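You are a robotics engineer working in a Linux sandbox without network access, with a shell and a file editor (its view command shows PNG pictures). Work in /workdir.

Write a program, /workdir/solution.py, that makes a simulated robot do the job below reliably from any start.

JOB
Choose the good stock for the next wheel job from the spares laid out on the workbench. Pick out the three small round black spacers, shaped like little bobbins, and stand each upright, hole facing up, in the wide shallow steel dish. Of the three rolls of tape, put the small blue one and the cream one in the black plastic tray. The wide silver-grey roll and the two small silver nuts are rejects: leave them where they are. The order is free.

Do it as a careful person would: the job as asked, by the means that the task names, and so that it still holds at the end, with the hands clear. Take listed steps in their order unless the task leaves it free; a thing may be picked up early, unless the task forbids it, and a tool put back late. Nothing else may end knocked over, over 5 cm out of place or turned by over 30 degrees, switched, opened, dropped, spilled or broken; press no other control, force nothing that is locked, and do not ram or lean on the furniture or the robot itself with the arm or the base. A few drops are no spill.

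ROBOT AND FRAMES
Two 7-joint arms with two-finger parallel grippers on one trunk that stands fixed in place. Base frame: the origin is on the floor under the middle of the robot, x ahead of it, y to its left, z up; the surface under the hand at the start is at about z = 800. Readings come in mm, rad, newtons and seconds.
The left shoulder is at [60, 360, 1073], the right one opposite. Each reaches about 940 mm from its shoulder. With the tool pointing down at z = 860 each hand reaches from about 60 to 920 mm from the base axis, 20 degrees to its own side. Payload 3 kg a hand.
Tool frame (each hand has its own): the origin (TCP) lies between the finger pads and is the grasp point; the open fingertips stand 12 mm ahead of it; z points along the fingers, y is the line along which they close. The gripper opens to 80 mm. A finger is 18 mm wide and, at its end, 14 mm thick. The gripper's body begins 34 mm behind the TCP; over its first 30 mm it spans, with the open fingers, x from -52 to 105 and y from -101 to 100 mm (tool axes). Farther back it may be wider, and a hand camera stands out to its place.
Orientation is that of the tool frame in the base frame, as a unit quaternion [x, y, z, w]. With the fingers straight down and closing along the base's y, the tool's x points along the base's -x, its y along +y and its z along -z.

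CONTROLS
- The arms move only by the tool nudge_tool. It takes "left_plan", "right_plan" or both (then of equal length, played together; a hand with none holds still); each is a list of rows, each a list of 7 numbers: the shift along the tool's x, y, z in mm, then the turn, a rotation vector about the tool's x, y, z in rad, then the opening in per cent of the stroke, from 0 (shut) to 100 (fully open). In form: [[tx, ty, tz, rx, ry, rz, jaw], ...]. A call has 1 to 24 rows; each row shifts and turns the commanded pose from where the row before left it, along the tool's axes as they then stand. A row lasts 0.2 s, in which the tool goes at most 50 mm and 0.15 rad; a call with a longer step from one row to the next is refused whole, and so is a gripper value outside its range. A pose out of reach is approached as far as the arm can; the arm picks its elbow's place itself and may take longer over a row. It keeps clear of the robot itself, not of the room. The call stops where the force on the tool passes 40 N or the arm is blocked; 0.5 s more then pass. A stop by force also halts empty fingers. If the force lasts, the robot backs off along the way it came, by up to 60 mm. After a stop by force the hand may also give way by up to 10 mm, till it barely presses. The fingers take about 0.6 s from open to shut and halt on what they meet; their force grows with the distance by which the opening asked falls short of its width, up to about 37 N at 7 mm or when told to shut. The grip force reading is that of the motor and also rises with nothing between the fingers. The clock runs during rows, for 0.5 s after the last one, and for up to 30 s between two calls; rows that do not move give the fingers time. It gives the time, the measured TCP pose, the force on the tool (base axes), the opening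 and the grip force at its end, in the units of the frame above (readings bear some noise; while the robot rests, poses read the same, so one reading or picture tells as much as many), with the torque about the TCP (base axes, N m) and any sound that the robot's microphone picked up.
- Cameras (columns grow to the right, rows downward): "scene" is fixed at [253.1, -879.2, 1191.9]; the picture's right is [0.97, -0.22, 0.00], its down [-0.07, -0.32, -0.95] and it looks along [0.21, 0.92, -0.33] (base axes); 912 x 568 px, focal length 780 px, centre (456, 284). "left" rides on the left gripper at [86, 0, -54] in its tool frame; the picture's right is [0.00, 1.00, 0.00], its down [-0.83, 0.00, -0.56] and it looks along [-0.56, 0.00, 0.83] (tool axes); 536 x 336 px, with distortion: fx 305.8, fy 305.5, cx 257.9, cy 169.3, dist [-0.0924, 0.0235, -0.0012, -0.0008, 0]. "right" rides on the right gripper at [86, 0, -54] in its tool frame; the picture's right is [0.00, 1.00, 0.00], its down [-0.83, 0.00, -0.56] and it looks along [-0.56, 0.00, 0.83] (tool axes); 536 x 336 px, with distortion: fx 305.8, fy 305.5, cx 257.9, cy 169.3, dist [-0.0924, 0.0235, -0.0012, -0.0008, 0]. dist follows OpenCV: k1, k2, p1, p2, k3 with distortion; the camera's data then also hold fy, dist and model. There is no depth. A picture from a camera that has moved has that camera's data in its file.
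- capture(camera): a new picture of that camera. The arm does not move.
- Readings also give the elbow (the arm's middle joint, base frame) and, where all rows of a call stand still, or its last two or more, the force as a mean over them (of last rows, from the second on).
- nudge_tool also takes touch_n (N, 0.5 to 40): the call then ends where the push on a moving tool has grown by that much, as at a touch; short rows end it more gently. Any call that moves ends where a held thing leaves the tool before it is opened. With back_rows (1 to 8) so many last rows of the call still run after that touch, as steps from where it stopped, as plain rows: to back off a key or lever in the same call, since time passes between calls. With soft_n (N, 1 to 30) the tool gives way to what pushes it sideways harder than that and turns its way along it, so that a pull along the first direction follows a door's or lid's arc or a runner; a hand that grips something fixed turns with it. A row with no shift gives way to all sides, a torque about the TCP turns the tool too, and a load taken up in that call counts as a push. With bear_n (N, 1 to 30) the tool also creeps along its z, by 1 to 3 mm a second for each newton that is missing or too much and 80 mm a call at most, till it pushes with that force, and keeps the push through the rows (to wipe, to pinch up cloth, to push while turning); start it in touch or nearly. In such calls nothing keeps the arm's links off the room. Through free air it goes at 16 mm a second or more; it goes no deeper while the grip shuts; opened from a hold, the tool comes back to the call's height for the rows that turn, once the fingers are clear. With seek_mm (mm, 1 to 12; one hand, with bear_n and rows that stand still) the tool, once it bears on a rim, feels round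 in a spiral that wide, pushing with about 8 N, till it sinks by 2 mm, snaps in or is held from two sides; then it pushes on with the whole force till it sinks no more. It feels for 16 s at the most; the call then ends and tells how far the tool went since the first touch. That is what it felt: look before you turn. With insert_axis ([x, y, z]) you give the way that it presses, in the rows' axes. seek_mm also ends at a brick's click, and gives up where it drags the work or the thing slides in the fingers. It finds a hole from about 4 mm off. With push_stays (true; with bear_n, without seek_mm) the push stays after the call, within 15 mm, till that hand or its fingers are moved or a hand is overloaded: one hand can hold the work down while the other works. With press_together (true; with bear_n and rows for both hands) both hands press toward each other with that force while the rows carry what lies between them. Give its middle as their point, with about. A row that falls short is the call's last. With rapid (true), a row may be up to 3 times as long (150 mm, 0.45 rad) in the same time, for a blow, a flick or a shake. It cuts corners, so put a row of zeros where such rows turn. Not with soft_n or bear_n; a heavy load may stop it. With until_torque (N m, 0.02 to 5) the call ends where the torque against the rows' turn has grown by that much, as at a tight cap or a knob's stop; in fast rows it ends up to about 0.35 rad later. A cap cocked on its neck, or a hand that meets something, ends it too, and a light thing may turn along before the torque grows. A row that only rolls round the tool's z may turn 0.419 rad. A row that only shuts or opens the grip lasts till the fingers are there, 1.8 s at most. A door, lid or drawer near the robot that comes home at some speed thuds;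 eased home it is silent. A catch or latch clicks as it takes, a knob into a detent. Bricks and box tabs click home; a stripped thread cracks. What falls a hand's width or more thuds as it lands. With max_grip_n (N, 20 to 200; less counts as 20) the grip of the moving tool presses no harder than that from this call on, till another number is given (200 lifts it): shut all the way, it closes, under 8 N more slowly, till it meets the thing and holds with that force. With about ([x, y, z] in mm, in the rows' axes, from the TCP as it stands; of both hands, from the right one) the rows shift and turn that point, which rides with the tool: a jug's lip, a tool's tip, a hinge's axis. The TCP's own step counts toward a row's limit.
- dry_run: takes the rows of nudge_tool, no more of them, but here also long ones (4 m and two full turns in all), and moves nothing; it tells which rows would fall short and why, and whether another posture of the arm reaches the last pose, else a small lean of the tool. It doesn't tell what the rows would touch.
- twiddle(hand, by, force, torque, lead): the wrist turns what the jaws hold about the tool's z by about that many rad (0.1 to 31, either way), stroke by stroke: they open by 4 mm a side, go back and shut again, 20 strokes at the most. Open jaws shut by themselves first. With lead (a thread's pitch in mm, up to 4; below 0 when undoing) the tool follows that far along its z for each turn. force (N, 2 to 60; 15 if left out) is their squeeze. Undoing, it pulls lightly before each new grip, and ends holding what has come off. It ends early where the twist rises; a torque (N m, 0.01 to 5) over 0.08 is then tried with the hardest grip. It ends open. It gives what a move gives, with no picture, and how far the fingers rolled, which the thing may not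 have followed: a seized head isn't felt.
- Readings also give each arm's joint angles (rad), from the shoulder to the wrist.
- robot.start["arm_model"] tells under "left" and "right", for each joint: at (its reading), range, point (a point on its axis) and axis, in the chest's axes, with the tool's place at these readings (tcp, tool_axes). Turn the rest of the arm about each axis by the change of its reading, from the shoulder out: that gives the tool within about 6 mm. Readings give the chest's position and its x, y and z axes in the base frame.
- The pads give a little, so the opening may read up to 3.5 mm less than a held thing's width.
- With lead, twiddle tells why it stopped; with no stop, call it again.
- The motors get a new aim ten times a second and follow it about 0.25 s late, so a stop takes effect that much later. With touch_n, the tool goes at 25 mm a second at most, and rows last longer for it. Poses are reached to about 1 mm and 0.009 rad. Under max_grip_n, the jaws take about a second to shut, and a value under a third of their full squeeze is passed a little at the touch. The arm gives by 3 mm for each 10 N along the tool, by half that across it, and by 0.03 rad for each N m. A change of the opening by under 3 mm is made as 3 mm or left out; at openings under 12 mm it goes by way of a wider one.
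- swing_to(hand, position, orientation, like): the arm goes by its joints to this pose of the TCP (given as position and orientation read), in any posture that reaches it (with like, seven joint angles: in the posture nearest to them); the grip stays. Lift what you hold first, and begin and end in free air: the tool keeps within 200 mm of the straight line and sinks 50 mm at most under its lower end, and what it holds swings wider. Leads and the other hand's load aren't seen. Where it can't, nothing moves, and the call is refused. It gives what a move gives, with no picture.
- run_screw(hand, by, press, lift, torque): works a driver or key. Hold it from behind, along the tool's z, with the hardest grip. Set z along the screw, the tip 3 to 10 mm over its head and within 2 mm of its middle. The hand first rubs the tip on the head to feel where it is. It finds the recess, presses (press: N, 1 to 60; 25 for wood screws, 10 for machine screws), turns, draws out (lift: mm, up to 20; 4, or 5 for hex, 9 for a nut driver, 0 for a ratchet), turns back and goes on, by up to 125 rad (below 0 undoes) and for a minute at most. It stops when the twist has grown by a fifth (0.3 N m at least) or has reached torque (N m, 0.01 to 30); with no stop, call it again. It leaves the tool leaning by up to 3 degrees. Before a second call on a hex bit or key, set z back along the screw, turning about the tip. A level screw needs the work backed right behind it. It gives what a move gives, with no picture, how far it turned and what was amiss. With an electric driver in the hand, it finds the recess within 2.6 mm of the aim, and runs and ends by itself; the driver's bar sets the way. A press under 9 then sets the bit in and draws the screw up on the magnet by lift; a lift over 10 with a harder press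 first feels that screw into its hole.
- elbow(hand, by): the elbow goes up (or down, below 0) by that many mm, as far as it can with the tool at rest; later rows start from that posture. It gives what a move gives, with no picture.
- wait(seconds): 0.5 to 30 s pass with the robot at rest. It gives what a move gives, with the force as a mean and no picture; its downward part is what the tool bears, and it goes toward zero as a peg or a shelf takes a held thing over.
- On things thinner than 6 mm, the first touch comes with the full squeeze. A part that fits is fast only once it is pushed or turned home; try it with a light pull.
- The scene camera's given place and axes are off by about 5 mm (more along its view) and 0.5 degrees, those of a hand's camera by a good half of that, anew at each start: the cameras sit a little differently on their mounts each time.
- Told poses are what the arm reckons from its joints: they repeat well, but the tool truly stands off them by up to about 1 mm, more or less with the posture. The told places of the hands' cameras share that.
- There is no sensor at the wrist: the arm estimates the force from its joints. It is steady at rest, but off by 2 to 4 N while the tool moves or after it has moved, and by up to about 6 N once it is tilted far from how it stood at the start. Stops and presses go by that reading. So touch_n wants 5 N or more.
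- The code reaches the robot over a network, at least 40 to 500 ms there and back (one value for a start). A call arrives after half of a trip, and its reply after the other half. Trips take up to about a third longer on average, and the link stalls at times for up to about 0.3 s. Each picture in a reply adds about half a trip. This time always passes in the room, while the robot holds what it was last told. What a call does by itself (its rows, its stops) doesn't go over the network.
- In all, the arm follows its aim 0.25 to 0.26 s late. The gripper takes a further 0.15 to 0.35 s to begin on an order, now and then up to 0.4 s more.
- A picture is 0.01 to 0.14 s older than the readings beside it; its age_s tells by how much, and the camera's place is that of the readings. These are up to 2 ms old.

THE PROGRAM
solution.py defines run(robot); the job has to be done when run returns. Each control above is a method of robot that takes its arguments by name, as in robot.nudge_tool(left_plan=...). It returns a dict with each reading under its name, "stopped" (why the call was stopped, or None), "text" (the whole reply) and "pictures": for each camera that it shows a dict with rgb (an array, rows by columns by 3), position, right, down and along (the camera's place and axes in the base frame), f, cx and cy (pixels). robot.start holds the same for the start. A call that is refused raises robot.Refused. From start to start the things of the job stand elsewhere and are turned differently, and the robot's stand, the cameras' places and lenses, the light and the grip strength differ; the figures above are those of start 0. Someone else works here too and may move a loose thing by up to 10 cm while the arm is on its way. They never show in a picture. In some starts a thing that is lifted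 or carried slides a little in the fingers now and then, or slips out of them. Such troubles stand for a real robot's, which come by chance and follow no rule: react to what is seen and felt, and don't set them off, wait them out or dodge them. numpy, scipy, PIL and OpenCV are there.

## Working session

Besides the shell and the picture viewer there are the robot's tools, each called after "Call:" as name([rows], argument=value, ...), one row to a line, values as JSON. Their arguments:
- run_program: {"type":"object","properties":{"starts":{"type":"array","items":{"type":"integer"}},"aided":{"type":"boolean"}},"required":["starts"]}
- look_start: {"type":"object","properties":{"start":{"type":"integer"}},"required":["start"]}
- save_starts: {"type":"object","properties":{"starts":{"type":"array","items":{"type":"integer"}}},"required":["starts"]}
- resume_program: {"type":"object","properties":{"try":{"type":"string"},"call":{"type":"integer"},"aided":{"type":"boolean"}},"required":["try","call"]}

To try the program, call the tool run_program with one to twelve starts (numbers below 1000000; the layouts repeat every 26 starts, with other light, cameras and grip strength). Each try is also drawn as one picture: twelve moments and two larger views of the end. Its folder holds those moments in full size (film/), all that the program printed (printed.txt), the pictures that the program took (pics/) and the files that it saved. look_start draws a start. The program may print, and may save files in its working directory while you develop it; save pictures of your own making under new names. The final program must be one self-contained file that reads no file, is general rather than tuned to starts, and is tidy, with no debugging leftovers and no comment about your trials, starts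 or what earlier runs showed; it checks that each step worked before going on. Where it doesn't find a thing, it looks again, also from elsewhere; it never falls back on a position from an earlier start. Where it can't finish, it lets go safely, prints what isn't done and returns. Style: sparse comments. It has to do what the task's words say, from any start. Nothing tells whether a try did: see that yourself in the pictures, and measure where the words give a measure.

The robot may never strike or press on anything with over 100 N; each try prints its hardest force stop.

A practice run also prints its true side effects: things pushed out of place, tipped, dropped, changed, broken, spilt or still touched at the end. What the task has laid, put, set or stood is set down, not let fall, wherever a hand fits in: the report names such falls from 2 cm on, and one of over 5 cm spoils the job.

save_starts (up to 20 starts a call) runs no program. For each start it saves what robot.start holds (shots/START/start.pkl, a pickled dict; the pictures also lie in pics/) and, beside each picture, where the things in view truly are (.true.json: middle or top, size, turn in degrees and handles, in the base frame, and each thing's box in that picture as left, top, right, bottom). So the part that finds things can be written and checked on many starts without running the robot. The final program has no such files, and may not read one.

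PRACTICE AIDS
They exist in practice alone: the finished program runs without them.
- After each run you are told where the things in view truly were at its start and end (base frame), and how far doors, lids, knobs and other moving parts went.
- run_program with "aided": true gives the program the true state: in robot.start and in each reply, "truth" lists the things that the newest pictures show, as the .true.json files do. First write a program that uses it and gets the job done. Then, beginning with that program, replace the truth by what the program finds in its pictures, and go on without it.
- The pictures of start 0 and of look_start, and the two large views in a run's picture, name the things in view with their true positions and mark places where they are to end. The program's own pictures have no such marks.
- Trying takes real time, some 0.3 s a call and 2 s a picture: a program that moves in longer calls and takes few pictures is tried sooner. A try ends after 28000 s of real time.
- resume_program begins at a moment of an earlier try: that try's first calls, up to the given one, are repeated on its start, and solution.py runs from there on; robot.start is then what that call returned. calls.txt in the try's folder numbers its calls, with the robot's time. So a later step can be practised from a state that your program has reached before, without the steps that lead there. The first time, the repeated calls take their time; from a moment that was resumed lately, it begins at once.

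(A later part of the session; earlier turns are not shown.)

```bash
cd /workdir && cat dev/build.sh && bash dev/build.sh && wc -l solution.py && cat dev/p1_head.py dev/p2_vision.py
```

```text
#!/bin/bash
cd /workdir/dev; cat p1_head.py p2_vision.py p3_plan.py p4_arms.py p5_job.py > ../solution.py
[ "$1" = final ] || cat p9_dev.py >> ../solution.py
cd ..; python3 -c "import ast;ast.parse(open('solution.py').read())" && wc -l solution.py
1239 solution.py
1239 solution.py
"""Stands three hub spacers in the steel dish and lays the blue and cream tape in the black tray."""
from contextlib import suppress
from dataclasses import dataclass, replace

import cv2
import numpy as np
from scipy import ndimage, optimize
from scipy.spatial.transform import Rotation

BENCH = 800.0
DISH_FLOOR, DISH_FLOOR_R = BENCH + 14, 60.0
TRAY_FLOOR, TRAY_FLOOR_HALF, TRAY_HALF = BENCH + 4, np.array([102.0, 142.0]), np.array([129.0, 169.0])
RADIUS = dict(spacer=8.0, nut=7.5, blue=31.0, cream=56.0, grey=57.5, dish=75.0, clutter=15.0)
HEIGHT = dict(spacer=10.0, nut=6.5, blue=19.0, cream=25.0, grey=48.0, dish=42.0, tray=40.0, clutter=125.0)
ROLLS, CREAM_BORE = ("blue", "cream"), 38.0
# The circular edges by which each round thing is known: (height over its foot, radius).
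EDGES = dict(blue=[(19, 19.5), (19, 31)], cream=[(25, 38.5), (25, 56)], grey=[(48, 38.5), (48, 57.5)],
             dish=[(41, 74), (13, 62.5)])


@dataclass(eq=False)
class Thing:
    """A spacer may be lying and a roll may lean; its top then points along yaw."""
    kind: str
    xy: np.ndarray
    foot: float = BENCH
    yaw: float = 0.0
    score: float = 0.0
    lying: bool = False
    lean: float = 0.0

    @property
    def top(self):
        if self.lean:
            return self.foot + HEIGHT[self.kind] + RADIUS[self.kind] * np.sin(self.lean)
        return self.foot + (2 * RADIUS[self.kind] if self.lying else HEIGHT[self.kind])

    @property
    def perched(self):
        return self.kind in ROLLS and (self.lean > 0 or self.foot > TRAY_FLOOR + 13)

    @property
    def toppled(self):
        return self.lying or self.lean > 1.4

    def local(self, xy):
        return (np.asarray(xy)[..., :2] - self.xy) @ turn2(self.yaw)

    def outside(self, xy, floor=False):
        """Signed distance from the outline, or from the edge of a container's flat floor."""
        if self.kind == "tray":
            d = np.abs(self.local(xy)) - (TRAY_FLOOR_HALF if floor else TRAY_HALF)
            return np.linalg.norm(np.maximum(d, 0), axis=-1) + np.minimum(d.max(-1), 0)
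        return np.linalg.norm(np.asarray(xy)[..., :2] - self.xy, axis=-1) - (DISH_FLOOR_R if floor else RADIUS[self.kind])


def turn2(a):
    return np.array([[np.cos(a), -np.sin(a)], [np.sin(a), np.cos(a)]])


def circle(r, n=24):
    a = np.arange(n) * 2 * np.pi / n
    return r * np.column_stack([np.cos(a), np.sin(a)])


def at_height(xy, z):
    xy = np.asarray(xy, float)
    return np.concatenate([xy, np.full(xy.shape[:-1] + (1,), z)], -1)


def box(xs, ys, zs):
    return np.array([[x, y, z] for x in xs for y in ys for z in zs], float)


def hull_points(thing):
    if thing.lying:
        r, h = RADIUS["spacer"], HEIGHT["spacer"]
        rim = circle(r)
        ends = [np.column_stack([np.full(len(rim), s * h / 2), rim[:, 0]]) @ turn2(thing.yaw).T for s in (-1, 1)]
        return np.vstack([np.column_stack([thing.xy + e, thing.foot + r + rim[:, 1]]) for e in ends])
    if thing.kind == "tray":
        rim = thing.xy + box((-1, 1), (-1, 1), (0,))[:, :2] * TRAY_HALF @ turn2(thing.yaw).T
    else:
        rim = thing.xy + circle(RADIUS[thing.kind])
    return np.vstack([at_height(rim, thing.foot), at_height(rim, thing.top)])


def finger_hulls(opening):
    w = opening / 2
    return [np.vstack([box((-10, 10), (s * w, s * (w + 14)), (12, -7)), box((-11, 11), (s * w, s * (w + 26)), (-22, -34))])
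            for s in (-1, 1)]


# ---------------------------------------------------------------- seeing

LEAST_RING, LEAST_FIT = 0.42, 0.64


class View:
    """A picture, its camera, and the part of it that the fingers and their load leave free."""

    def __init__(self, picture, blockers=()):
        self.cam = picture
        self.origin = np.asarray(picture["position"], float)
        self.axes = np.column_stack([picture[k] for k in ("right", "down", "along")])
        self.log = np.log(picture["rgb"].astype(np.float32) + 6)
        self.grey = self.log.mean(2)
        mask = np.zeros(self.grey.shape, np.uint8)
        for points in blockers:
            cv2.fillConvexPoly(mask, cv2.convexHull(self.project(points).astype(np.int32)), 1)
        self.free = 1 - cv2.dilate(mask, np.ones((25, 25), np.uint8))

    def project(self, points):
        c = (points - self.origin) @ self.axes
        depth = np.maximum(c[..., 2], 5)
        x, y = np.clip(c[..., 0] / depth, -3, 3), np.clip(c[..., 1] / depth, -3, 3)
        k1, k2, p1, p2, k3 = self.cam.get("dist", np.zeros(5))
        r2 = np.minimum(x * x + y * y, 2)
        s = 1 + r2 * (k1 + r2 * (k2 + r2 * k3))
        x, y = x * s + 2 * p1 * x * y + p2 * (r2 + 2 * x * x), y * s + p1 * (r2 + 2 * y * y) + 2 * p2 * x * y
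        return np.stack([self.cam["f"] * x + self.cam["cx"],
                         self.cam.get("fy", self.cam["f"]) * y + self.cam["cy"]], -1).astype(np.float32)

    def pixels(self, uv, image):
        """The image at a 2-D array of pixel places, and 1 where these are in free view."""
        uv = np.ascontiguousarray(uv, np.float32)
        return (cv2.remap(image, uv, None, cv2.INTER_LINEAR, borderMode=cv2.BORDER_REPLICATE),
                cv2.remap(self.free, uv, None, cv2.INTER_NEAREST).astype(np.float32))

    def plan(self, grid, z, image):
        """The image as seen from above, taking all of it to lie at height z."""
        return self.pixels(self.project(at_height(grid.xy, z)), image)


class Grid:
    def __init__(self, low, high, step):
        self.low, self.step = np.asarray(low, float), step
        self.xy = np.stack(np.meshgrid(*[np.arange(a, b, step) for a, b in zip(low, high)], indexing="ij"), -1)

    @classmethod
    def around(cls, xy, half, step):
        return cls(xy - half, xy + half, step)

    def offsets(self, reach):
        n = int(reach / self.step) + 2
        return np.stack(np.meshgrid(*[np.arange(-n, n + 1) * self.step] * 2, indexing="ij"), -1)

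    def band(self, inner, outer):
        r = np.linalg.norm(self.offsets(outer), axis=-1)
        return ((r >= inner) & (r <= outer)).astype(np.float32)

    def peak(self, score):
        i = np.array(np.unravel_index(np.argmax(score), score.shape))
        p = np.pad(score, 1, mode="edge")[i[0]:i[0] + 3, i[1]:i[1] + 3]
        shift = [np.clip((c - a) / max(2 * (2 * b - a - c), 1e-6), -0.5, 0.5) for a, b, c in (p[:, 1], p[1])]
        return self.low + (i + shift) * self.step, float(p[1, 1])


def correlate(image, kernel):
    return cv2.filter2D(image.astype(np.float32), -1, kernel.astype(np.float32), borderType=cv2.BORDER_CONSTANT)


def edge_field(log, free, blur):
    """Edge directions as unit vectors of the doubled angle, fading out where the edge is weak."""
    free = cv2.erode(free, np.ones((5, 5), np.uint8))
    channels = np.dstack([log.mean(2), 1.5 * (log[..., 1] - log[..., 2]), log[..., 0] - log[..., 1]])
    channels = cv2.GaussianBlur(channels, (0, 0), blur)
    gx, gy = cv2.Sobel(channels, -1, 0, 1), cv2.Sobel(channels, -1, 1, 0)
    energy = (gx * gx + gy * gy).sum(2)
    noise = 8 * np.median(energy[free > 0]) if free.any() else 1
    weight = free / (energy + noise + 1e-6)
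    return (gx * gx - gy * gy).sum(2) * weight, (2 * gx * gy).sum(2) * weight, free


def ring_score(views, grid, kind, foot):
    """How well the thing's circular edges, centred at each cell, fit the edges seen."""
    total, seen = 0, 0
    for view in views:
        fields = {z: edge_field(*view.plan(grid, foot + z, view.log), max(0.7, 1.2 / grid.step))
                  for z in {z for z, _ in EDGES[kind]}}
        for z, radius in EDGES[kind]:
            o = grid.offsets(radius + 6)
            ring = np.exp(-0.5 * ((np.linalg.norm(o, axis=-1) - radius) / max(1.2, 0.8 * grid.step)) ** 2)
            ring /= ring.sum() * len(EDGES[kind])
            angle = 2 * np.arctan2(o[..., 1], o[..., 0])
            c, s, free = fields[z]
            total = total + correlate(c, ring * np.cos(angle)) + correlate(s, ring * np.sin(angle))
            seen = seen + correlate(free, ring)
    return total / np.maximum(seen, 0.6 if len(views) == 1 else 1.2)


def tint(views, thing, inner, outer):
    """Median yellowness (negative: blueness) of a ring at the height of the thing's top."""
    points = at_height(np.stack([thing.xy + circle(r, 48) for r in np.linspace(inner, outer, 3)]), thing.top)
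    values = []
    for view in views:
        yellow = view.log[..., :2].mean(2) - view.log[..., 2]
        value, free = view.pixels(view.project(points), yellow)
        values.extend(value[free > 0])
    return float(np.median(values)) if values else 0.0


def find_round(views, grid, kind, foot=BENCH, others=()):
    # From close by, a small error in the camera's height changes how large a ring looks.
    score = np.max([ring_score(views, grid, kind, foot + dz) for dz in ((-3.5, 0, 3.5) if len(views) == 1 else (0,))], 0)
    for other in others:
        score[other.outside(grid.xy) < 0] = 0
    for _ in range(5):
        xy, value = grid.peak(score)
        thing = Thing(kind, xy, foot, score=value)
        if value < LEAST_RING:
            break
        if kind != "blue" or tint(views, thing, 23, 28) < -0.2:
            return thing
        score[np.linalg.norm(grid.xy - xy, axis=-1) < 20] = 0
    return None


def fit_roll(views, kind, near):
    """The roll about there, at any height and lean: one that slipped may have come down on a rim."""
    fields = [np.dstack(edge_field(view.log, view.free, 1)[:2]) for view in views]
    rings = np.stack([circle(radius, 32) for _, radius in EDGES[kind]])

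    def misfit(poses):
        middles, axes = poses[:3].T, Rotation.from_rotvec(at_height(poses[3:].T, 0)).as_matrix()
        edges = middles[:, None, None] + np.einsum("pij,rkj->prki", axes[..., :2], rings)
        total, seen = 0, 0
        for view, field in zip(views, fields):
            sight = view.origin - middles
            facing = (sight * axes[..., 2]).sum(1, keepdims=True) / np.linalg.norm(sight, axis=1, keepdims=True)
            uv = view.project(edges + (np.sign(facing) * HEIGHT[kind] / 2 * axes[..., 2])[:, None, None])
            way = (np.roll(uv, 1, 2) - np.roll(uv, -1, 2)).reshape(len(uv), -1, 2)
            angle = 2 * np.arctan2(-way[..., 1], way[..., 0])
            value, free = view.pixels(uv.reshape(way.shape), field)
            free *= np.minimum(2 * np.abs(facing), 1)
            total = total + (free * (value[..., 0] * np.cos(angle) + value[..., 1] * np.sin(angle))).mean(1)
            seen = seen + free.mean(1)
        return -total / np.maximum(seen, 0.6 if len(views) == 1 else 1.5)

    bounds = [*zip(near - 50, near + 50), (BENCH + 5, BENCH + 65), (-1.6, 1.6), (-1.6, 1.6)]
    best = optimize.differential_evolution(misfit, bounds, popsize=40, maxiter=150, seed=0, polish=False,
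                                           vectorized=True, updating="deferred")
    z, a, b = best.x[2:]
    lean = np.hypot(a, b) if np.hypot(a, b) > 0.26 else 0.0
    return Thing(kind, best.x[:2], z - HEIGHT[kind] / 2, np.arctan2(-a, b), -best.fun, lean=lean)


def uncovered(view, grid, z, free, things):
    """Takes from the free cells those that one of the things covers in this view."""
    for thing in things:
        outline = hull_points(thing)
        fall = (view.origin[2] - z) / (view.origin[2] - outline[:, 2:])
        cells = (view.origin[:2] + (outline[:, :2] - view.origin[:2]) * fall - grid.low) / grid.step
        cv2.fillConvexPoly(free, cv2.convexHull(np.round(cells[:, ::-1]).astype(np.int32)), 0)
    return free


def blackness(views, grid, z, things=()):
    """From 1 where all views show black at that height to -1 where none does."""
    dark, seen = 0, 0
    for view in views:
        value, free = view.plan(grid, z, view.log.max(2))
        free = uncovered(view, grid, z, free, things)
        limit = np.clip(np.percentile(view.grey[view.free > 0], 85) - 1.25, np.log(26), np.log(48))
        dark, seen = dark + free * np.clip(0.5 + (limit - value) / 0.4, 0, 1), seen + free
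    return (2 * dark - seen) / np.maximum(seen, 1)


def find_clutter(views, things):
    """Posts that stand for tall dark things, such as the wheel's tyre."""
    grid = Grid((300, -800), (1150, 600), 5)
    black = ndimage.binary_opening(blackness(views, grid, BENCH + 100, things) > 0, np.ones((4, 4)))
    return [Thing("clutter", xy) for xy in grid.xy[::4, ::4][black[::4, ::4]]]


def find_tray(views):
    """The best place for the tray's outline: black just inside it and not black just outside."""
    grid = Grid((150, -850), (1300, 850), 5)
    dark = blackness(views, grid, BENCH + 0.8 * HEIGHT["tray"])
    offsets = grid.offsets(np.linalg.norm(TRAY_HALF) + 20)

    def fit(yaw):
        d = Thing("tray", np.zeros(2), yaw=yaw).outside(offsets)
        inner, outer = np.clip(-d / 4, 0, 1) * (d > -28), np.clip(d / 4, 0, 1) * (d < 20)
        xy, value = grid.peak(correlate(dark, (inner / inner.sum() - outer / outer.sum()) / 2))
        return Thing("tray", xy, yaw=yaw, score=value)

    best = max(map(fit, np.radians(np.arange(0, 180, 5))), key=lambda t: t.score)
    best = max(map(fit, best.yaw + np.radians(np.arange(-3, 3.1))), key=lambda t: t.score)
    return best if best.score > 0.3 else None


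def find_wide_rolls(views, grid):
    """The two wide rolls look alike from above: the lower and yellower one is the cream tape."""
    scores = {kind: ring_score(views, grid, kind, BENCH) for kind in ("cream", "grey")}
    either, readings = np.maximum(*scores.values()), []
    while len(readings) < 2 and either.max() > LEAST_RING:
        apart = np.linalg.norm(grid.xy - grid.peak(either)[0], axis=-1)
        fits = {kind: grid.peak(score * (apart < 40)) for kind, score in scores.items()}
        readings.append([Thing(kind, xy, score=value) for kind, (xy, value) in fits.items()])
        either[apart < 90] = 0
    if len(readings) < 2:
        return [max(pair, key=lambda t: t.score) for pair in readings]
    (_, grey), (cream, _) = sorted(readings, key=lambda p: p[0].score - p[1].score + 1.5 * tint(views, p[0], 44, 52))
    return [cream, grey]


def find_perched(views, kind, flat, falls):
    """The roll, if it is better explained as leaning or lying up on something than as the flat one."""
    places = falls[-1:] + ([flat.xy] if flat else [fall + way for fall in falls[-1:] for way in circle(85, 6)])
    rolls = [fit_roll(views, kind, xy) for xy in places]
    if kind == "cream":
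        # The top of the grey roll would pass for a raised cream one.
        rolls = [r for r in rolls if r.lean or abs(r.top - BENCH - HEIGHT["grey"]) > 8.5]
    best = max(rolls, key=lambda r: r.score, default=None)
    return best if best and best.perched and best.score > max(LEAST_FIT, flat.score + 0.1 if flat else 0) else None


def find_large(views, falls):
    """The rolls and containers in the survey views; falls tells where things of each kind left a hand."""
    grid = Grid((150, -850), (1150, 750), 2.5)
    things = find_wide_rolls(views, grid)
    things += filter(None, [find_round(views, grid, "dish", others=things), find_round(views, grid, "blue")])
    tray = find_tray(views)
    if tray:
        for thing in things:
            if tray.outside(thing.xy, floor=True) < 12 - RADIUS[thing.kind]:
                thing.foot = TRAY_FLOOR
        things.append(tray)
    for kind in ROLLS:
        roll = find_perched(views, kind, next((t for t in things if t.kind == kind), None), falls[kind])
        if roll:
            things = [t for t in things if t.kind not in (kind, "grey")] + [roll]
            things += filter(None, [find_round(views, grid, "grey", others=things)])
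    return things


def spot_maps(view, grid, z, things):
    """For each cell: how much darker than its surroundings it is, and how much like a small object."""
    grey, free = view.plan(grid, z, view.grey)
    free[[0, -1]], free[:, [0, -1]] = 0, 0
    free = uncovered(view, grid, z, cv2.erode(free, grid.band(0, 10).astype(np.uint8)), things)
    smooth = cv2.GaussianBlur(grey, (0, 0), 1.2 / grid.step)
    around = np.stack([np.roll(smooth, tuple(np.round(o / grid.step).astype(int)), (0, 1)) for o in circle(15, 12)])
    core = grid.band(0, 6)
    dark = np.partition(around, 3, axis=0)[3] - np.log(correlate(np.exp(grey), core / core.sum()) + 1e-3)
    lump = np.sqrt(np.maximum(cv2.cornerMinEigenVal(smooth, 2 * int(7 / grid.step) + 1), 0)) * 4 / grid.step
    return np.clip(dark, 0, 1.1), np.clip(lump, 0, 1), free


def peaks(grid, score, least, most):
    score = ndimage.gaussian_filter(score, 2 / grid.step)
    for _ in range(most):
        xy, value = grid.peak(score)
        if value < least:
            return
        yield xy, value
        score[np.linalg.norm(grid.xy - xy, axis=-1) < 14] = 0


def find_small(views, things):
    """Black spots (likely spacers) and other small lumps that stay put on the bench from view to view."""
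    grid = Grid((150, -850), (1050, 750), 2)
    darks, lumps, seen = 0, 0, 0
    slack = grid.band(0, 4.5).astype(np.uint8)
    for view in views:
        dark, lump, free = spot_maps(view, grid, BENCH + 5, things)
        darks, lumps, seen = darks + cv2.dilate(dark * free, slack) * free, lumps + lump * free, seen + free
    seen = np.maximum(seen, 1.5)
    spacers = [Thing("spacer", xy, score=v) for xy, v in peaks(grid, darks / seen, 0.6, 10)]
    for thing in things + spacers:
        lumps[thing.outside(grid.xy) < 14] = 0
    return spacers, [Thing("nut", xy, score=v) for xy, v in peaks(grid, lumps / seen, 0.3, 60)]


def fit_outline(view, thing, above=0):
    """The thing shifted to where the silhouette of its part above that height best parts dark from light."""
    points = hull_points(thing)
    hull = cv2.convexHull(view.project(points[points[:, 2] > above]))[:, 0]
    loop = np.vstack([hull, hull[:1]])
    run = np.r_[0, np.cumsum(np.linalg.norm(np.diff(loop, axis=0), axis=1))]
    at = np.linspace(0, run[-1], 48, endpoint=False)
    outline = np.column_stack([np.interp(at, run, loop[:, i]) for i in (0, 1)])
    normal = (np.roll(outline, -1, 0) - np.roll(outline, 1, 0)) @ turn2(np.pi / 2)
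    normal *= np.sign((normal * (outline - outline.mean(0))).sum()) / np.linalg.norm(normal, axis=1, keepdims=True)
    grid = Grid.around(thing.xy, 6, 0.4)
    middle = thing.foot + 6
    shifts = (view.project(at_height(grid.xy, middle)) - view.project(at_height(thing.xy, middle))).reshape(-1, 1, 2)
    step = 0
    for pixels in (1.0, 2.5):
        (outer, free), (inner, _) = (view.pixels(outline + shifts + s * pixels * normal, view.grey) for s in (1, -1))
        step = step + (np.tanh((outer - inner) / 0.6) * free).mean(1) / 2
    xy, value = grid.peak(step.reshape(grid.xy.shape[:2]))
    return Thing(thing.kind, xy, thing.foot, thing.yaw, value, thing.lying)


def fit_spacer(view, xy, foot):
    # Its glossy side may mirror the floor, which leaves only the top dark.
    standing = max((fit_outline(view, Thing("spacer", xy, foot), above) for above in (0, foot + 5)), key=lambda t: t.score)
    lying = max((fit_outline(view, Thing("spacer", xy, foot, yaw, lying=True))
                 for yaw in np.arange(0, np.pi, np.pi / 18)), key=lambda t: t.score)
    return lying if lying.score > standing.score else standing


def darkness(view, spacer):
    """How much darker than its surroundings the spacer's body looks."""
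    points = at_height(np.stack([spacer.xy + circle(r) for r in (15, 4 if spacer.lying else 6.5)]), spacer.top - 3)
    around, body = np.median(view.pixels(view.project(points), view.grey)[0], axis=1)
    return around - body


def find_spacers(view, around, reach, foot):
    """The spacers, standing or lying, in a close view from above; the steel floor of the dish is dark itself."""
    grid = Grid.around(around, reach + 25, 1)
    grey, free = view.plan(grid, foot + 7, view.grey)
    grey = cv2.GaussianBlur(grey, (0, 0), 0.8)
    outline = 0
    for way in circle(1, 16):
        outer, rim, inner = (ndimage.shift(grey, -r * way, order=1, mode="nearest") for r in (10, 6.7, 4.5))
        outline = outline + np.tanh((outer - np.minimum(rim, inner)) / 0.6) / 16
    fits = [fit_spacer(view, xy, foot) for xy, _ in peaks(grid, outline * free, 0.2, 10) if np.linalg.norm(xy - around) < reach]
    found = []
    for spacer in sorted(fits, key=lambda s: -s.score):
        likely = spacer.score > 0.62 and darkness(view, spacer) > 1.02 if foot == BENCH else spacer.score > 0.42
        if likely and all(s.outside(spacer.xy) > 2 for s in found):
            found.append(spacer)
    return found
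```

```bash
cd /workdir && cat dev/p3_plan.py dev/p4_arms.py
```

```text
# ---------------------------------------------------------------- planning
# A pose is (x, y, z, yaw, tilt): the tool's x heads along yaw, the fingers close along a level line,
# and a positive tilt swings them toward the camera's side.

SHOULDER = dict(left=np.array([60.0, 360.0, 1073.0]), right=np.array([60.0, -360.0, 1073.0]))
UPPER_ARM, FOREARM, FOREARM_KINK, WRIST_BACK, WRIST_ASIDE = 326.0, 393.0, 0.21, 207.0, 88.0
TWISTS = dict(right=np.radians(np.arange(-90, 181, 10)), left=-np.radians(np.arange(-90, 181, 10)))
TILTS = np.radians([0, 8, 15, 20, 25, 30, 35])
# A lying spacer is taken leaning back and set down leaning forward, with the wrist out to the side where it stays high.
RIGHTING_PICK_TILTS, RIGHTING_TILT = np.radians([-20, -10, 0]), np.radians(47)
RIGHTING_TWISTS = np.radians([-90, -75, -60, 60, 75, 90])
STROKE, SKIM = 80.0, 12.0
HELD_OPENINGS = dict(spacer=(12, 18), blue=(57, 65), cream=(14, 22))
OPEN_TO_PICK = dict(spacer=32.0, blue=80.0, cream=46.0)
OPEN_TO_LEAVE = dict(spacer=23.0, blue=72.0, cream=30.0)
BODY = np.vstack([box((-15, 0, 15), np.linspace(-101, 101, 21), (-34,)), box((-22, 22), np.linspace(-101, 101, 11), (-42,)),
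                  box((-32, 32), np.linspace(-101, 101, 5), (-100,)), box((-52, -40), (-17, 0, 17), (-44.5,)),
                  box((76, 96), (-15, 15), (-46,)), box((109,), (-15, 15), (-66,))])


def frame(yaw, tilt):
    yaw, tilt = np.broadcast_arrays(yaw, tilt)
    c, s, ct, st = np.cos(yaw), np.sin(yaw), np.cos(tilt), np.sin(tilt)
    return np.stack([np.stack([c * ct, s * ct, st], -1), np.stack([s, -c, 0 * s], -1),
                     np.stack([c * st, s * st, -ct], -1)], -1)


def plain_yaw(hand, xy):
    """The yaw at which the wrist is untwisted, with the camera on the shoulder's side."""
    d = np.asarray(xy)[..., :2] - SHOULDER[hand][:2]
    return np.arctan2(d[..., 1], d[..., 0]) + np.pi


def wrist_distance(hand, pose):
    axis = frame(pose[..., 3], pose[..., 4])[..., 2]
    wrist = pose[..., :3] - WRIST_BACK * axis - SHOULDER[hand]
    along = (wrist * axis).sum(-1)
    across = np.linalg.norm(wrist - along[..., None] * axis, axis=-1)
    return np.hypot(along, across - WRIST_ASIDE)


def spare_reach(hand, pose):
    return UPPER_ARM + FOREARM - wrist_distance(hand, pose)


def within_reach(hand, pose, spare):
    """The pose drawn in toward the shoulder until the arm has that much reach to spare."""
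    inward = frame(plain_yaw(hand, pose), 0)[..., :2, 0] * np.maximum(spare - spare_reach(hand, pose), 0)[..., None]
    return np.concatenate([pose[..., :2] + inward, pose[..., 2:]], -1)


def wrist_cost(hand, pose):
    """Grows as a tilt away from the shoulder brings the tool in line with the forearm, where the wrist spins."""
    d = np.clip(wrist_distance(hand, pose), 100, UPPER_ARM + FOREARM - 1)
    slope = np.arccos((d * d + FOREARM ** 2 - UPPER_ARM ** 2) / (2 * d * FOREARM))
    slope += FOREARM_KINK + (SHOULDER[hand][2] - pose[..., 2] - WRIST_BACK * np.cos(pose[..., 4])) / d
    outward = -pose[..., 4] * np.cos(pose[..., 3] - plain_yaw(hand, pose))
    return (np.clip(0.45 - (np.pi / 2 - slope - outward), 0, np.maximum(outward, 0)) / 0.1) ** 2


def hand_points(opening):
    w = opening / 2
    fingers = [np.vstack([box((-9, 0, 9), (s * w, s * (w + 7), s * (w + 14)), (12,)),
                          box((-10, 0, 10), (s * w, s * (w + 15)), (3, -5)),
                          box((-11, 0, 11), (s * w, s * (w + 26)), (-22,))]) for s in (-1, 1)]
    return np.vstack(fingers + [BODY])


def clearance(points, thing):
    """How far points stay from a thing; height counts threefold, as it is better known."""
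    above = points[..., 2] - thing.top
    aside = thing.outside(points)
    if thing.kind in ("dish", "tray"):
        flare = np.clip(11 + 0.4 * above, 0, 11)
        aside = np.maximum(aside, flare - thing.outside(points, floor=True))
    return np.maximum(aside, 3 * above).min(-1)


def pose_cost(hand, poses, opening, things, least_gap):
    """For poses of one height and tilt: infinite out of reach or in collision, and growing as either comes near."""
    reach = spare_reach(hand, poses)
    cost = np.where(reach > 12, (np.maximum(38 - reach, 0) / 13) ** 2 + wrist_cost(hand, poses), np.inf)
    _, _, z, _, tilt = poses[0, 0]
    points = hand_points(opening)
    offsets = points @ frame(0, tilt).T
    for thing in things:
        low = z + offsets[:, 2] < thing.top + 4
        if not low.any():
            continue
        near = np.isfinite(cost) & (thing.outside(poses) < np.linalg.norm(offsets[low, :2], axis=1).max() + 12)
        gap = clearance(poses[near][:, None, :3] + points[low] @ frame(poses[near][:, 3], tilt).transpose(0, 2, 1), thing)
        unsure = thing.kind in ("nut", "clutter")
        cost[near] += np.where((gap > least_gap) | unsure, (np.clip(12 - gap, 0, 14) / 4) ** 2, np.inf)
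    return cost


@dataclass
class Grip:
    """A way to hold a thing.

    The tilt changes by swing on the way, to right what lies or leans. Where room is short,
    the thing is taken ahead of the pads' middle, with the fingers barely open.
    """
    hand: str
    kind: str
    tilt: float
    side: int = 0
    rise: float = 0.0
    swing: float = 0.0
    ahead: float = 0.0

    @property
    def opening(self):
        return (OPEN_TO_LEAVE if self.ahead else OPEN_TO_PICK)[self.kind]

    @property
    def rights(self):
        return self.kind == "spacer" and self.swing > 0

    @property
    def height(self):
        """Of the grasp point over the thing's foot; a tilted hand takes the rolls higher up."""
        tips = dict(spacer=1.8, blue=3.5 + 5 * self.tilt, cream=5 + 8 * self.tilt)[self.kind] + self.rise
        return tips + 12 * np.cos(self.tilt) + 9 * abs(np.sin(self.tilt))

    def aside(self, yaw):
        """From the grasp point to the thing's middle: the cream roll is wider than the jaws and is held by its wall."""
        offset = [self.ahead + 8 * np.tan(self.tilt) * self.rights, self.side * (RADIUS["cream"] + CREAM_BORE) / 2]
        return frame(yaw, 0)[..., :2, :2] @ offset

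    def options(self, site, opening, things, twists):
        """The poses [spot, twist] that hold the thing on each spot, and their costs."""
        spots = site.spots[:, None]
        yaw = plain_yaw(self.hand, spots) + twists
        poses = np.concatenate([at_height(spots - self.aside(yaw), site.foot + self.height),
                                at_height(yaw[..., None], self.tilt)], -1)
        cost = pose_cost(self.hand, poses, opening, things, -1.5 if self.ahead else 2)
        return poses, cost + site.costs[:, None] + 0.15 * np.abs(twists)

    @property
    def cost(self):
        if self.rights:
            return 8 * (self.tilt - RIGHTING_PICK_TILTS[0])
        return 8 * (self.tilt + max(self.swing, 0)) ** 2 - 10 * abs(self.swing) + self.rise


def grips(kind):
    return [Grip(hand, kind, tilt, side, rise) for hand in SHOULDER for tilt in TILTS
            for side in ((1, -1) if kind == "cream" else (0,)) for rise in ((0, 1.5) if kind == "spacer" else (0,))]


def righting_grips(thing):
    if thing.lying:
        return [Grip(hand, "spacer", tilt, swing=RIGHTING_TILT - tilt) for hand in SHOULDER for tilt in RIGHTING_PICK_TILTS]
    return [replace(grip, swing=swing) for grip in grips(thing.kind)
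            for swing in {min(thing.lean, RIGHTING_TILT - grip.tilt), -min(thing.lean, grip.tilt + 0.1)}
            if abs(swing) >= min(thing.lean, 0.45)]


@dataclass
class Site:
    """Spots where a thing may stand, each with a cost."""
    spots: np.ndarray
    costs: np.ndarray
    foot: float
    holder: Thing = None


@dataclass
class Plan:
    cost: float
    grip: Grip
    pick: np.ndarray
    place: np.ndarray
    site: Site


def plan_transfers(thing, site, others, choices):
    """Ways to take the thing to the site with one hand, best first."""
    start, plans = Site(thing.xy[None], np.zeros(1), thing.foot), []
    around = [t for t in others if not (thing.perched and t.kind != "nut" and t.outside(thing.xy) < RADIUS[thing.kind])]
    for grip in choices if len(site.spots) else ():
        taking, end_grip = TWISTS[grip.hand], replace(grip, tilt=grip.tilt + grip.swing)
        leaving = RIGHTING_TWISTS if end_grip.tilt > TILTS[-1] else taking
        if grip.swing:
            along = (thing.yaw - plain_yaw(grip.hand, thing.xy)) % np.pi + np.pi * np.arange(-2, 2)
            taking = along[(along > taking.min() - 0.3) & (along < taking.max() + 0.3)]
        (picks,), (pick_cost,) = grip.options(start, grip.opening, around, taking)
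        # A swing forward brings up the end on the camera's side, and that should be the thing's top.
        pick_cost[grip.swing * np.cos(picks[:, 3] - thing.yaw) < 0] += 15 if thing.toppled else np.inf
        if not np.isfinite(pick_cost).any():
            continue
        places, place_cost = end_grip.options(site, OPEN_TO_LEAVE[thing.kind], others, leaving)
        total = pick_cost[:, None] + place_cost.min(0) + 0.3 * np.abs(taking[:, None] - leaving) + grip.cost
        i, j = np.unravel_index(total.argmin(), total.shape)
        plans.append(Plan(total[i, j], grip, picks[i], places[place_cost[:, j].argmin(), j], site))
    return sorted((p for p in plans if np.isfinite(p.cost)), key=lambda p: p.cost)


def free_spots(kind, holder, things):
    """Spots on a container's floor with room for the thing; cramped ones cost more."""
    step, wall, apart = (4, 14, 10) if holder.kind == "dish" else (8, 5, 4)
    cells = Grid(-TRAY_HALF // step * step, TRAY_HALF, step).xy.reshape(-1, 2)
    spots = holder.xy + cells @ turn2(holder.yaw).T
    room = -holder.outside(spots, floor=True) - RADIUS[kind] - wall
    for thing in things:
        if thing.foot > BENCH:
            room = np.minimum(room, thing.outside(spots) - RADIUS[kind] - apart)
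    costs = (np.maximum(12 - room, 0) / 7) ** 2 * (holder.kind == "tray")
    return Site(spots[room > 0], costs[room > 0], DISH_FLOOR if holder.kind == "dish" else TRAY_FLOOR, holder)


def dish_site(dish, things):
    """Three slots in a triangle, drawn in toward the shoulder as the dish lies farther off."""
    site = free_spots("spacer", dish, things)
    away = min((dish.xy - s[:2] for s in SHOULDER.values()), key=np.linalg.norm)
    far = np.clip((np.linalg.norm(away) - 790) / 70, 0, 1)
    slots = (1 - far) * np.array([[-26, 0], [12, 23], [12, -23]]) + far * np.array([[-35, 0], [-10, 20], [-10, -20]])
    slots = dish.xy + slots @ turn2(np.arctan2(away[1], away[0])).T
    site.costs = (np.linalg.norm(site.spots[:, None] - slots, axis=-1).min(1) / 3) ** 1.5
    return site


def tray_site(kind, tray, things, later=None):
    """Spots in the tray, each charged with the best that it leaves for the later roll."""
    site = free_spots(kind, tray, things)
    rest = later and free_spots(later, tray, things)
    if rest and len(rest.spots):
        base = np.min([g.options(rest, OPEN_TO_LEAVE[later], [tray], TWISTS[g.hand])[1].min(1) + g.cost
                       for g in grips(later)], 0)
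        gap = np.linalg.norm(site.spots[:, None] - rest.spots, axis=-1) - RADIUS[kind] - RADIUS[later]
        crowding = np.where(gap > 8, (np.maximum(20 - gap, 0) / 7) ** 2, np.inf)
        site.costs = site.costs + np.minimum((base + crowding).min(1), 40)
    return site


def depth_within(landmarks, spots):
    """The bench is known to be there between the things that were found on it."""
    outline = cv2.convexHull(np.float32(landmarks))
    depths = [cv2.pointPolygonTest(outline, (float(x), float(y)), True) for x, y in spots.reshape(-1, 2)]
    return np.reshape(depths, spots.shape[:-1])


def bench_site(thing, others, landmarks):
    """Free spots of the bench, best where both hands reach."""
    spots = Grid((350, -300), (760, 301), 25).xy.reshape(-1, 2)
    room = np.min([t.outside(spots) for t in others], 0, initial=100) - RADIUS[thing.kind]
    farthest = np.max([np.linalg.norm(spots - s[:2], axis=1) for s in SHOULDER.values()], 0)
    ok = (depth_within(landmarks, spots) > 20) & (room > 12)
    costs = (np.maximum(50 - room, 0) / 15) ** 2 + (np.maximum(farthest - 700, 0) / 30) ** 2
    costs += np.linalg.norm(spots - thing.xy, axis=1) / 300
    return Site(spots[ok], costs[ok], BENCH)


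def skim_heights(grip, paths, things):
    """Heights for paths [step, path] that keep the load just over the bench until something is near, and never sink."""
    points = hand_points(2 * RADIUS["spacer"]) @ np.swapaxes(frame(paths[..., 3], paths[..., 4]), -1, -2)
    least = np.full(paths.shape[:2], BENCH + SKIM + grip.height)
    for thing in things:
        by = thing.outside(paths) < 150
        near = thing.outside(paths[by][:, None, :2] + points[by][..., :2]) < 18
        least[by] = np.maximum(least[by], np.where(near, thing.top + 10 - points[by][..., 2], 0).max(-1))
    run = np.cumsum(np.linalg.norm(np.diff(paths, axis=0, prepend=paths[:1]) * [1, 1, 0, 50, 50], axis=-1), 0)
    return (np.minimum(least, paths[..., 2]) - 1.3 * np.maximum(run - run[:, None], 0)).max(1)


def carry_path(grip, start, goal, others, holder, landmarks):
    """A way that stays over bare bench where it can; a spacer is also kept low, as a fall may topple it."""
    span = goal - start
    along, across = np.r_[span[:2], 0, 0, 0], np.r_[-span[1], span[0], 0, 0, 0]
    bends = np.array([a * along + b * across for a in (0, -0.2, 0.2) for b in np.linspace(-0.4, 0.4, 21)])
    u = np.linspace(0, 1, 81)[:, None, None]
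    paths = start + u * span + 4 * u * (1 - u) * bends
    load = paths[..., :2] + grip.aside(paths[..., 3])
    risk = 1 + np.clip(-depth_within(landmarks, load) / 4 - 2, 0, None) + wrist_cost(grip.hand, paths) / 4
    risk += 10 * np.clip(12 - spare_reach(grip.hand, paths), 0, None)
    for thing in others:
        if thing is not holder:
            gap = thing.outside(paths) - 110 if thing.kind == "clutter" else thing.outside(load) - RADIUS[grip.kind]
            risk += dict(nut=1, spacer=2, tray=10).get(thing.kind, 5) * np.clip(1 - gap / 25, 0, 1)
    if grip.kind == "spacer" and {t.kind for t in others} >= {*EDGES, "tray"}:
        paths[..., 2] = skim_heights(grip, paths, others)
        risk += ((paths[..., 2] - grip.height - BENCH - SKIM) / 14) ** 2
    return paths[:, (np.linalg.norm(np.diff(load, axis=0), axis=-1) * risk[1:]).sum(0).argmin()]


def look_pose(hand, xy, z, yaw):
    """A pose at that height, heading about so, whose camera looks steeply down on xy, clear of the fingers."""
    yaws, tilts = (a.ravel() for a in np.meshgrid(plain_yaw(hand, xy) + TWISTS[hand], TILTS))
    camera = frame(yaws, tilts) @ [86, 0, -54]
    ahead = (np.tan(0.42 - tilts) * (z + camera[:, 2] - BENCH))[:, None] * frame(yaws, 0)[:, :2, 0]
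    poses = np.column_stack([at_height(xy - camera[:, :2] + ahead, z), yaws, tilts])
    strain = np.maximum(25 - spare_reach(hand, poses), 0) / 4 + 0.3 * wrist_cost(hand, poses)
    return within_reach(hand, poses[(np.abs(yaws - yaw) + 5 * np.abs(tilts - 0.3) + strain).argmin()], 25)

# ---------------------------------------------------------------- moving

CARRY, TRAVEL, HIGH = BENCH + 53, BENCH + 90, BENCH + 200
ELBOW_UP = [0.0, -0.6, 0.0, 2.4, 0.0, 1.3, 0.0]
PARK = dict(left=(310.0, 500.0, BENCH + 380), right=(310.0, -500.0, BENCH + 380))


class Trouble(Exception):
    """A step did not work out; the things have to be looked at again."""


def raised(pose, z):
    return np.r_[pose[:2], z, pose[3:]]


def resampled(path, run, at):
    return np.column_stack([np.interp(at, run, column) for column in path.T])


class Arms:
    def __init__(self, robot):
        self.robot, self.state = robot, robot.start
        self.jaw = {hand: self.opening(hand) for hand in SHOULDER}
        self.trails = {}

    def opening(self, hand):
        return float(np.clip(self.state[hand + "_opening"], 0, STROKE))

    def placement(self, hand):
        return np.array(self.state[hand + "_position"], float), Rotation.from_quat(self.state[hand + "_orientation"]).as_matrix()

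    def pose(self, hand):
        p, axes = self.placement(hand)
        yaw = np.arctan2(axes[0, 1], -axes[1, 1])
        tilt = np.arctan2(axes[:2, 2] @ [np.cos(yaw), np.sin(yaw)], -axes[2, 2])
        middle = plain_yaw(hand, p) + TWISTS[hand].mean()
        return np.r_[p, middle + (yaw - middle + np.pi) % (2 * np.pi) - np.pi, tilt]

    def rows(self, hand, poses):
        p, axes = self.placement(hand)
        rows = []
        for pose in poses:
            new = frame(pose[3], pose[4])
            turn = Rotation.from_matrix(axes.T @ new).as_rotvec()
            rows.append([float(v) for v in (*axes.T @ (pose[:3] - p), *turn, 100 * self.jaw[hand] / STROKE)])
            p, axes = pose[:3], new
        return rows

    def send(self, paths, **options):
        plans = {hand + "_plan": self.rows(hand, poses) for hand, poses in paths.items()}
        self.trails.update(paths)
        try:
            self.state = self.robot.nudge_tool(**plans, **options)
        except self.robot.Refused as refusal:
            raise Trouble(f"a move was refused: {refusal}")
        return self.state["stopped"]

    def before_stop(self, hand):
        """Where the hand was when its last move was told to stop, which takes effect about two rows later."""
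        trail = self.trails[hand]
        at = np.arange(0, len(trail), 0.1)
        row = at[np.linalg.norm(resampled(trail, range(len(trail)), at)[:, :3] - self.pose(hand)[:3], axis=1).argmin()]
        return resampled(trail, range(len(trail)), [row - 2])[0]

    def follow(self, paths, pace=1.0):
        """Takes each hand along its path of poses, easing in and out."""
        steps = np.array([np.diff(path, axis=0) for path in paths.values()])
        steps = np.maximum(np.linalg.norm(steps[..., :3], axis=-1) / 46, np.linalg.norm(steps[..., 3:], axis=-1) / 0.135)
        run = np.r_[0, np.cumsum(steps.max(0) + 1e-6)]
        count = int(1.5 * run[-1] / pace) + 2
        legs = -(-count // 23)
        count = -(-count // legs)
        t = np.minimum(np.arange(1, count + 2) / count, 1)
        for leg in range(legs):
            at = run[-1] * (leg + t * t * (3 - 2 * t)) / legs
            poses = {hand: resampled(path, run, at) for hand, path in paths.items()}
            stopped = self.send(poses)
            if stopped:
                raise Trouble(stopped)
            for hand in paths:
                self.check_arrival(hand, poses[hand][-1], 8)

    def check_arrival(self, hand, pose, slack):
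        p, axes = self.placement(hand)
        if np.abs(p - pose[:3]).max() > slack or np.abs(axes - frame(pose[3], pose[4])).max() > 0.06:
            raise Trouble(f"the {hand} hand fell short")

    def move(self, targets, pace=1.0):
        lines = {hand: np.linspace(self.pose(hand), pose, 21) for hand, pose in targets.items()}
        self.follow({hand: within_reach(hand, line, min(25, *spare_reach(hand, line[[0, -1]])))
                     for hand, line in lines.items()}, pace)

    def go(self, hand, pose, pace=1.0):
        self.move({hand: pose}, pace)

    def reachable(self, hand, waypoints):
        poses = [self.pose(hand)]
        for pose in waypoints:
            poses.extend(np.linspace(poses[-1], pose, 2 + int(abs(pose[3] - poses[-1][3]) / 1.2))[1:])
        return "fall short" not in self.robot.dry_run(**{hand + "_plan": self.rows(hand, poses[1:])})["text"]

    def rise(self, hand, z=TRAVEL):
        if self.pose(hand)[2] < z - 3:
            self.go(hand, raised(self.pose(hand), z))

    def strained(self, hand):
        """Whether the arm has twisted itself toward the ends of its joints or stretched its elbow through."""
        joints = np.abs(self.state[hand + "_joint angles"])
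        return max(joints[2], joints[4]) > 1.3 or joints[3] < 0.55

    def park(self, hand):
        """Takes the hand up and out of the way, with the arm in its plain posture."""
        pose = np.r_[PARK[hand], plain_yaw(hand, PARK[hand]), 0]
        if np.abs(self.pose(hand) - pose)[:3].max() < 10 and not self.strained(hand):
            return
        with suppress(Trouble):
            self.rise(hand)
            if self.pose(hand)[2] < HIGH:
                self.go(hand, within_reach(hand, raised(self.pose(hand), HIGH), 25))
            if not self.strained(hand):
                return self.go(hand, pose)
        try:
            self.state = self.robot.swing_to(hand=hand, position=list(PARK[hand]), like=ELBOW_UP,
                                             orientation=Rotation.from_matrix(frame(*pose[3:])).as_quat().tolist())
        except self.robot.Refused:
            self.go(hand, pose)

    def lower(self, hand, pose, step, force):
        """Goes down to the pose, or until it touches something; tells whether it touched."""
        for _ in range(5):
            start = self.pose(hand)
            count = int(np.clip(np.ceil(np.linalg.norm(pose[:3] - start[:3]) / step), 1, 24))
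            stopped = self.send({hand: np.linspace(start, pose, count + 1)[1:]}, touch_n=force)
            if not stopped:
                self.check_arrival(hand, pose, 3.5)
                return False
            if "force" not in stopped:
                raise Trouble(stopped)
            if start[2] - self.pose(hand)[2] < 1.5:
                break
        return True

    def set_jaw(self, hand, opening):
        self.jaw[hand] = opening
        self.state = self.robot.nudge_tool(**{hand + "_plan": [[0, 0, 0, 0, 0, 0, 100 * opening / STROKE]]})

    def look(self, hand):
        p, axes = self.placement(hand)
        blockers = [p + points @ axes.T for points in finger_hulls(self.opening(hand))]
        return View(self.robot.capture(camera=hand)["pictures"][hand], blockers)
```

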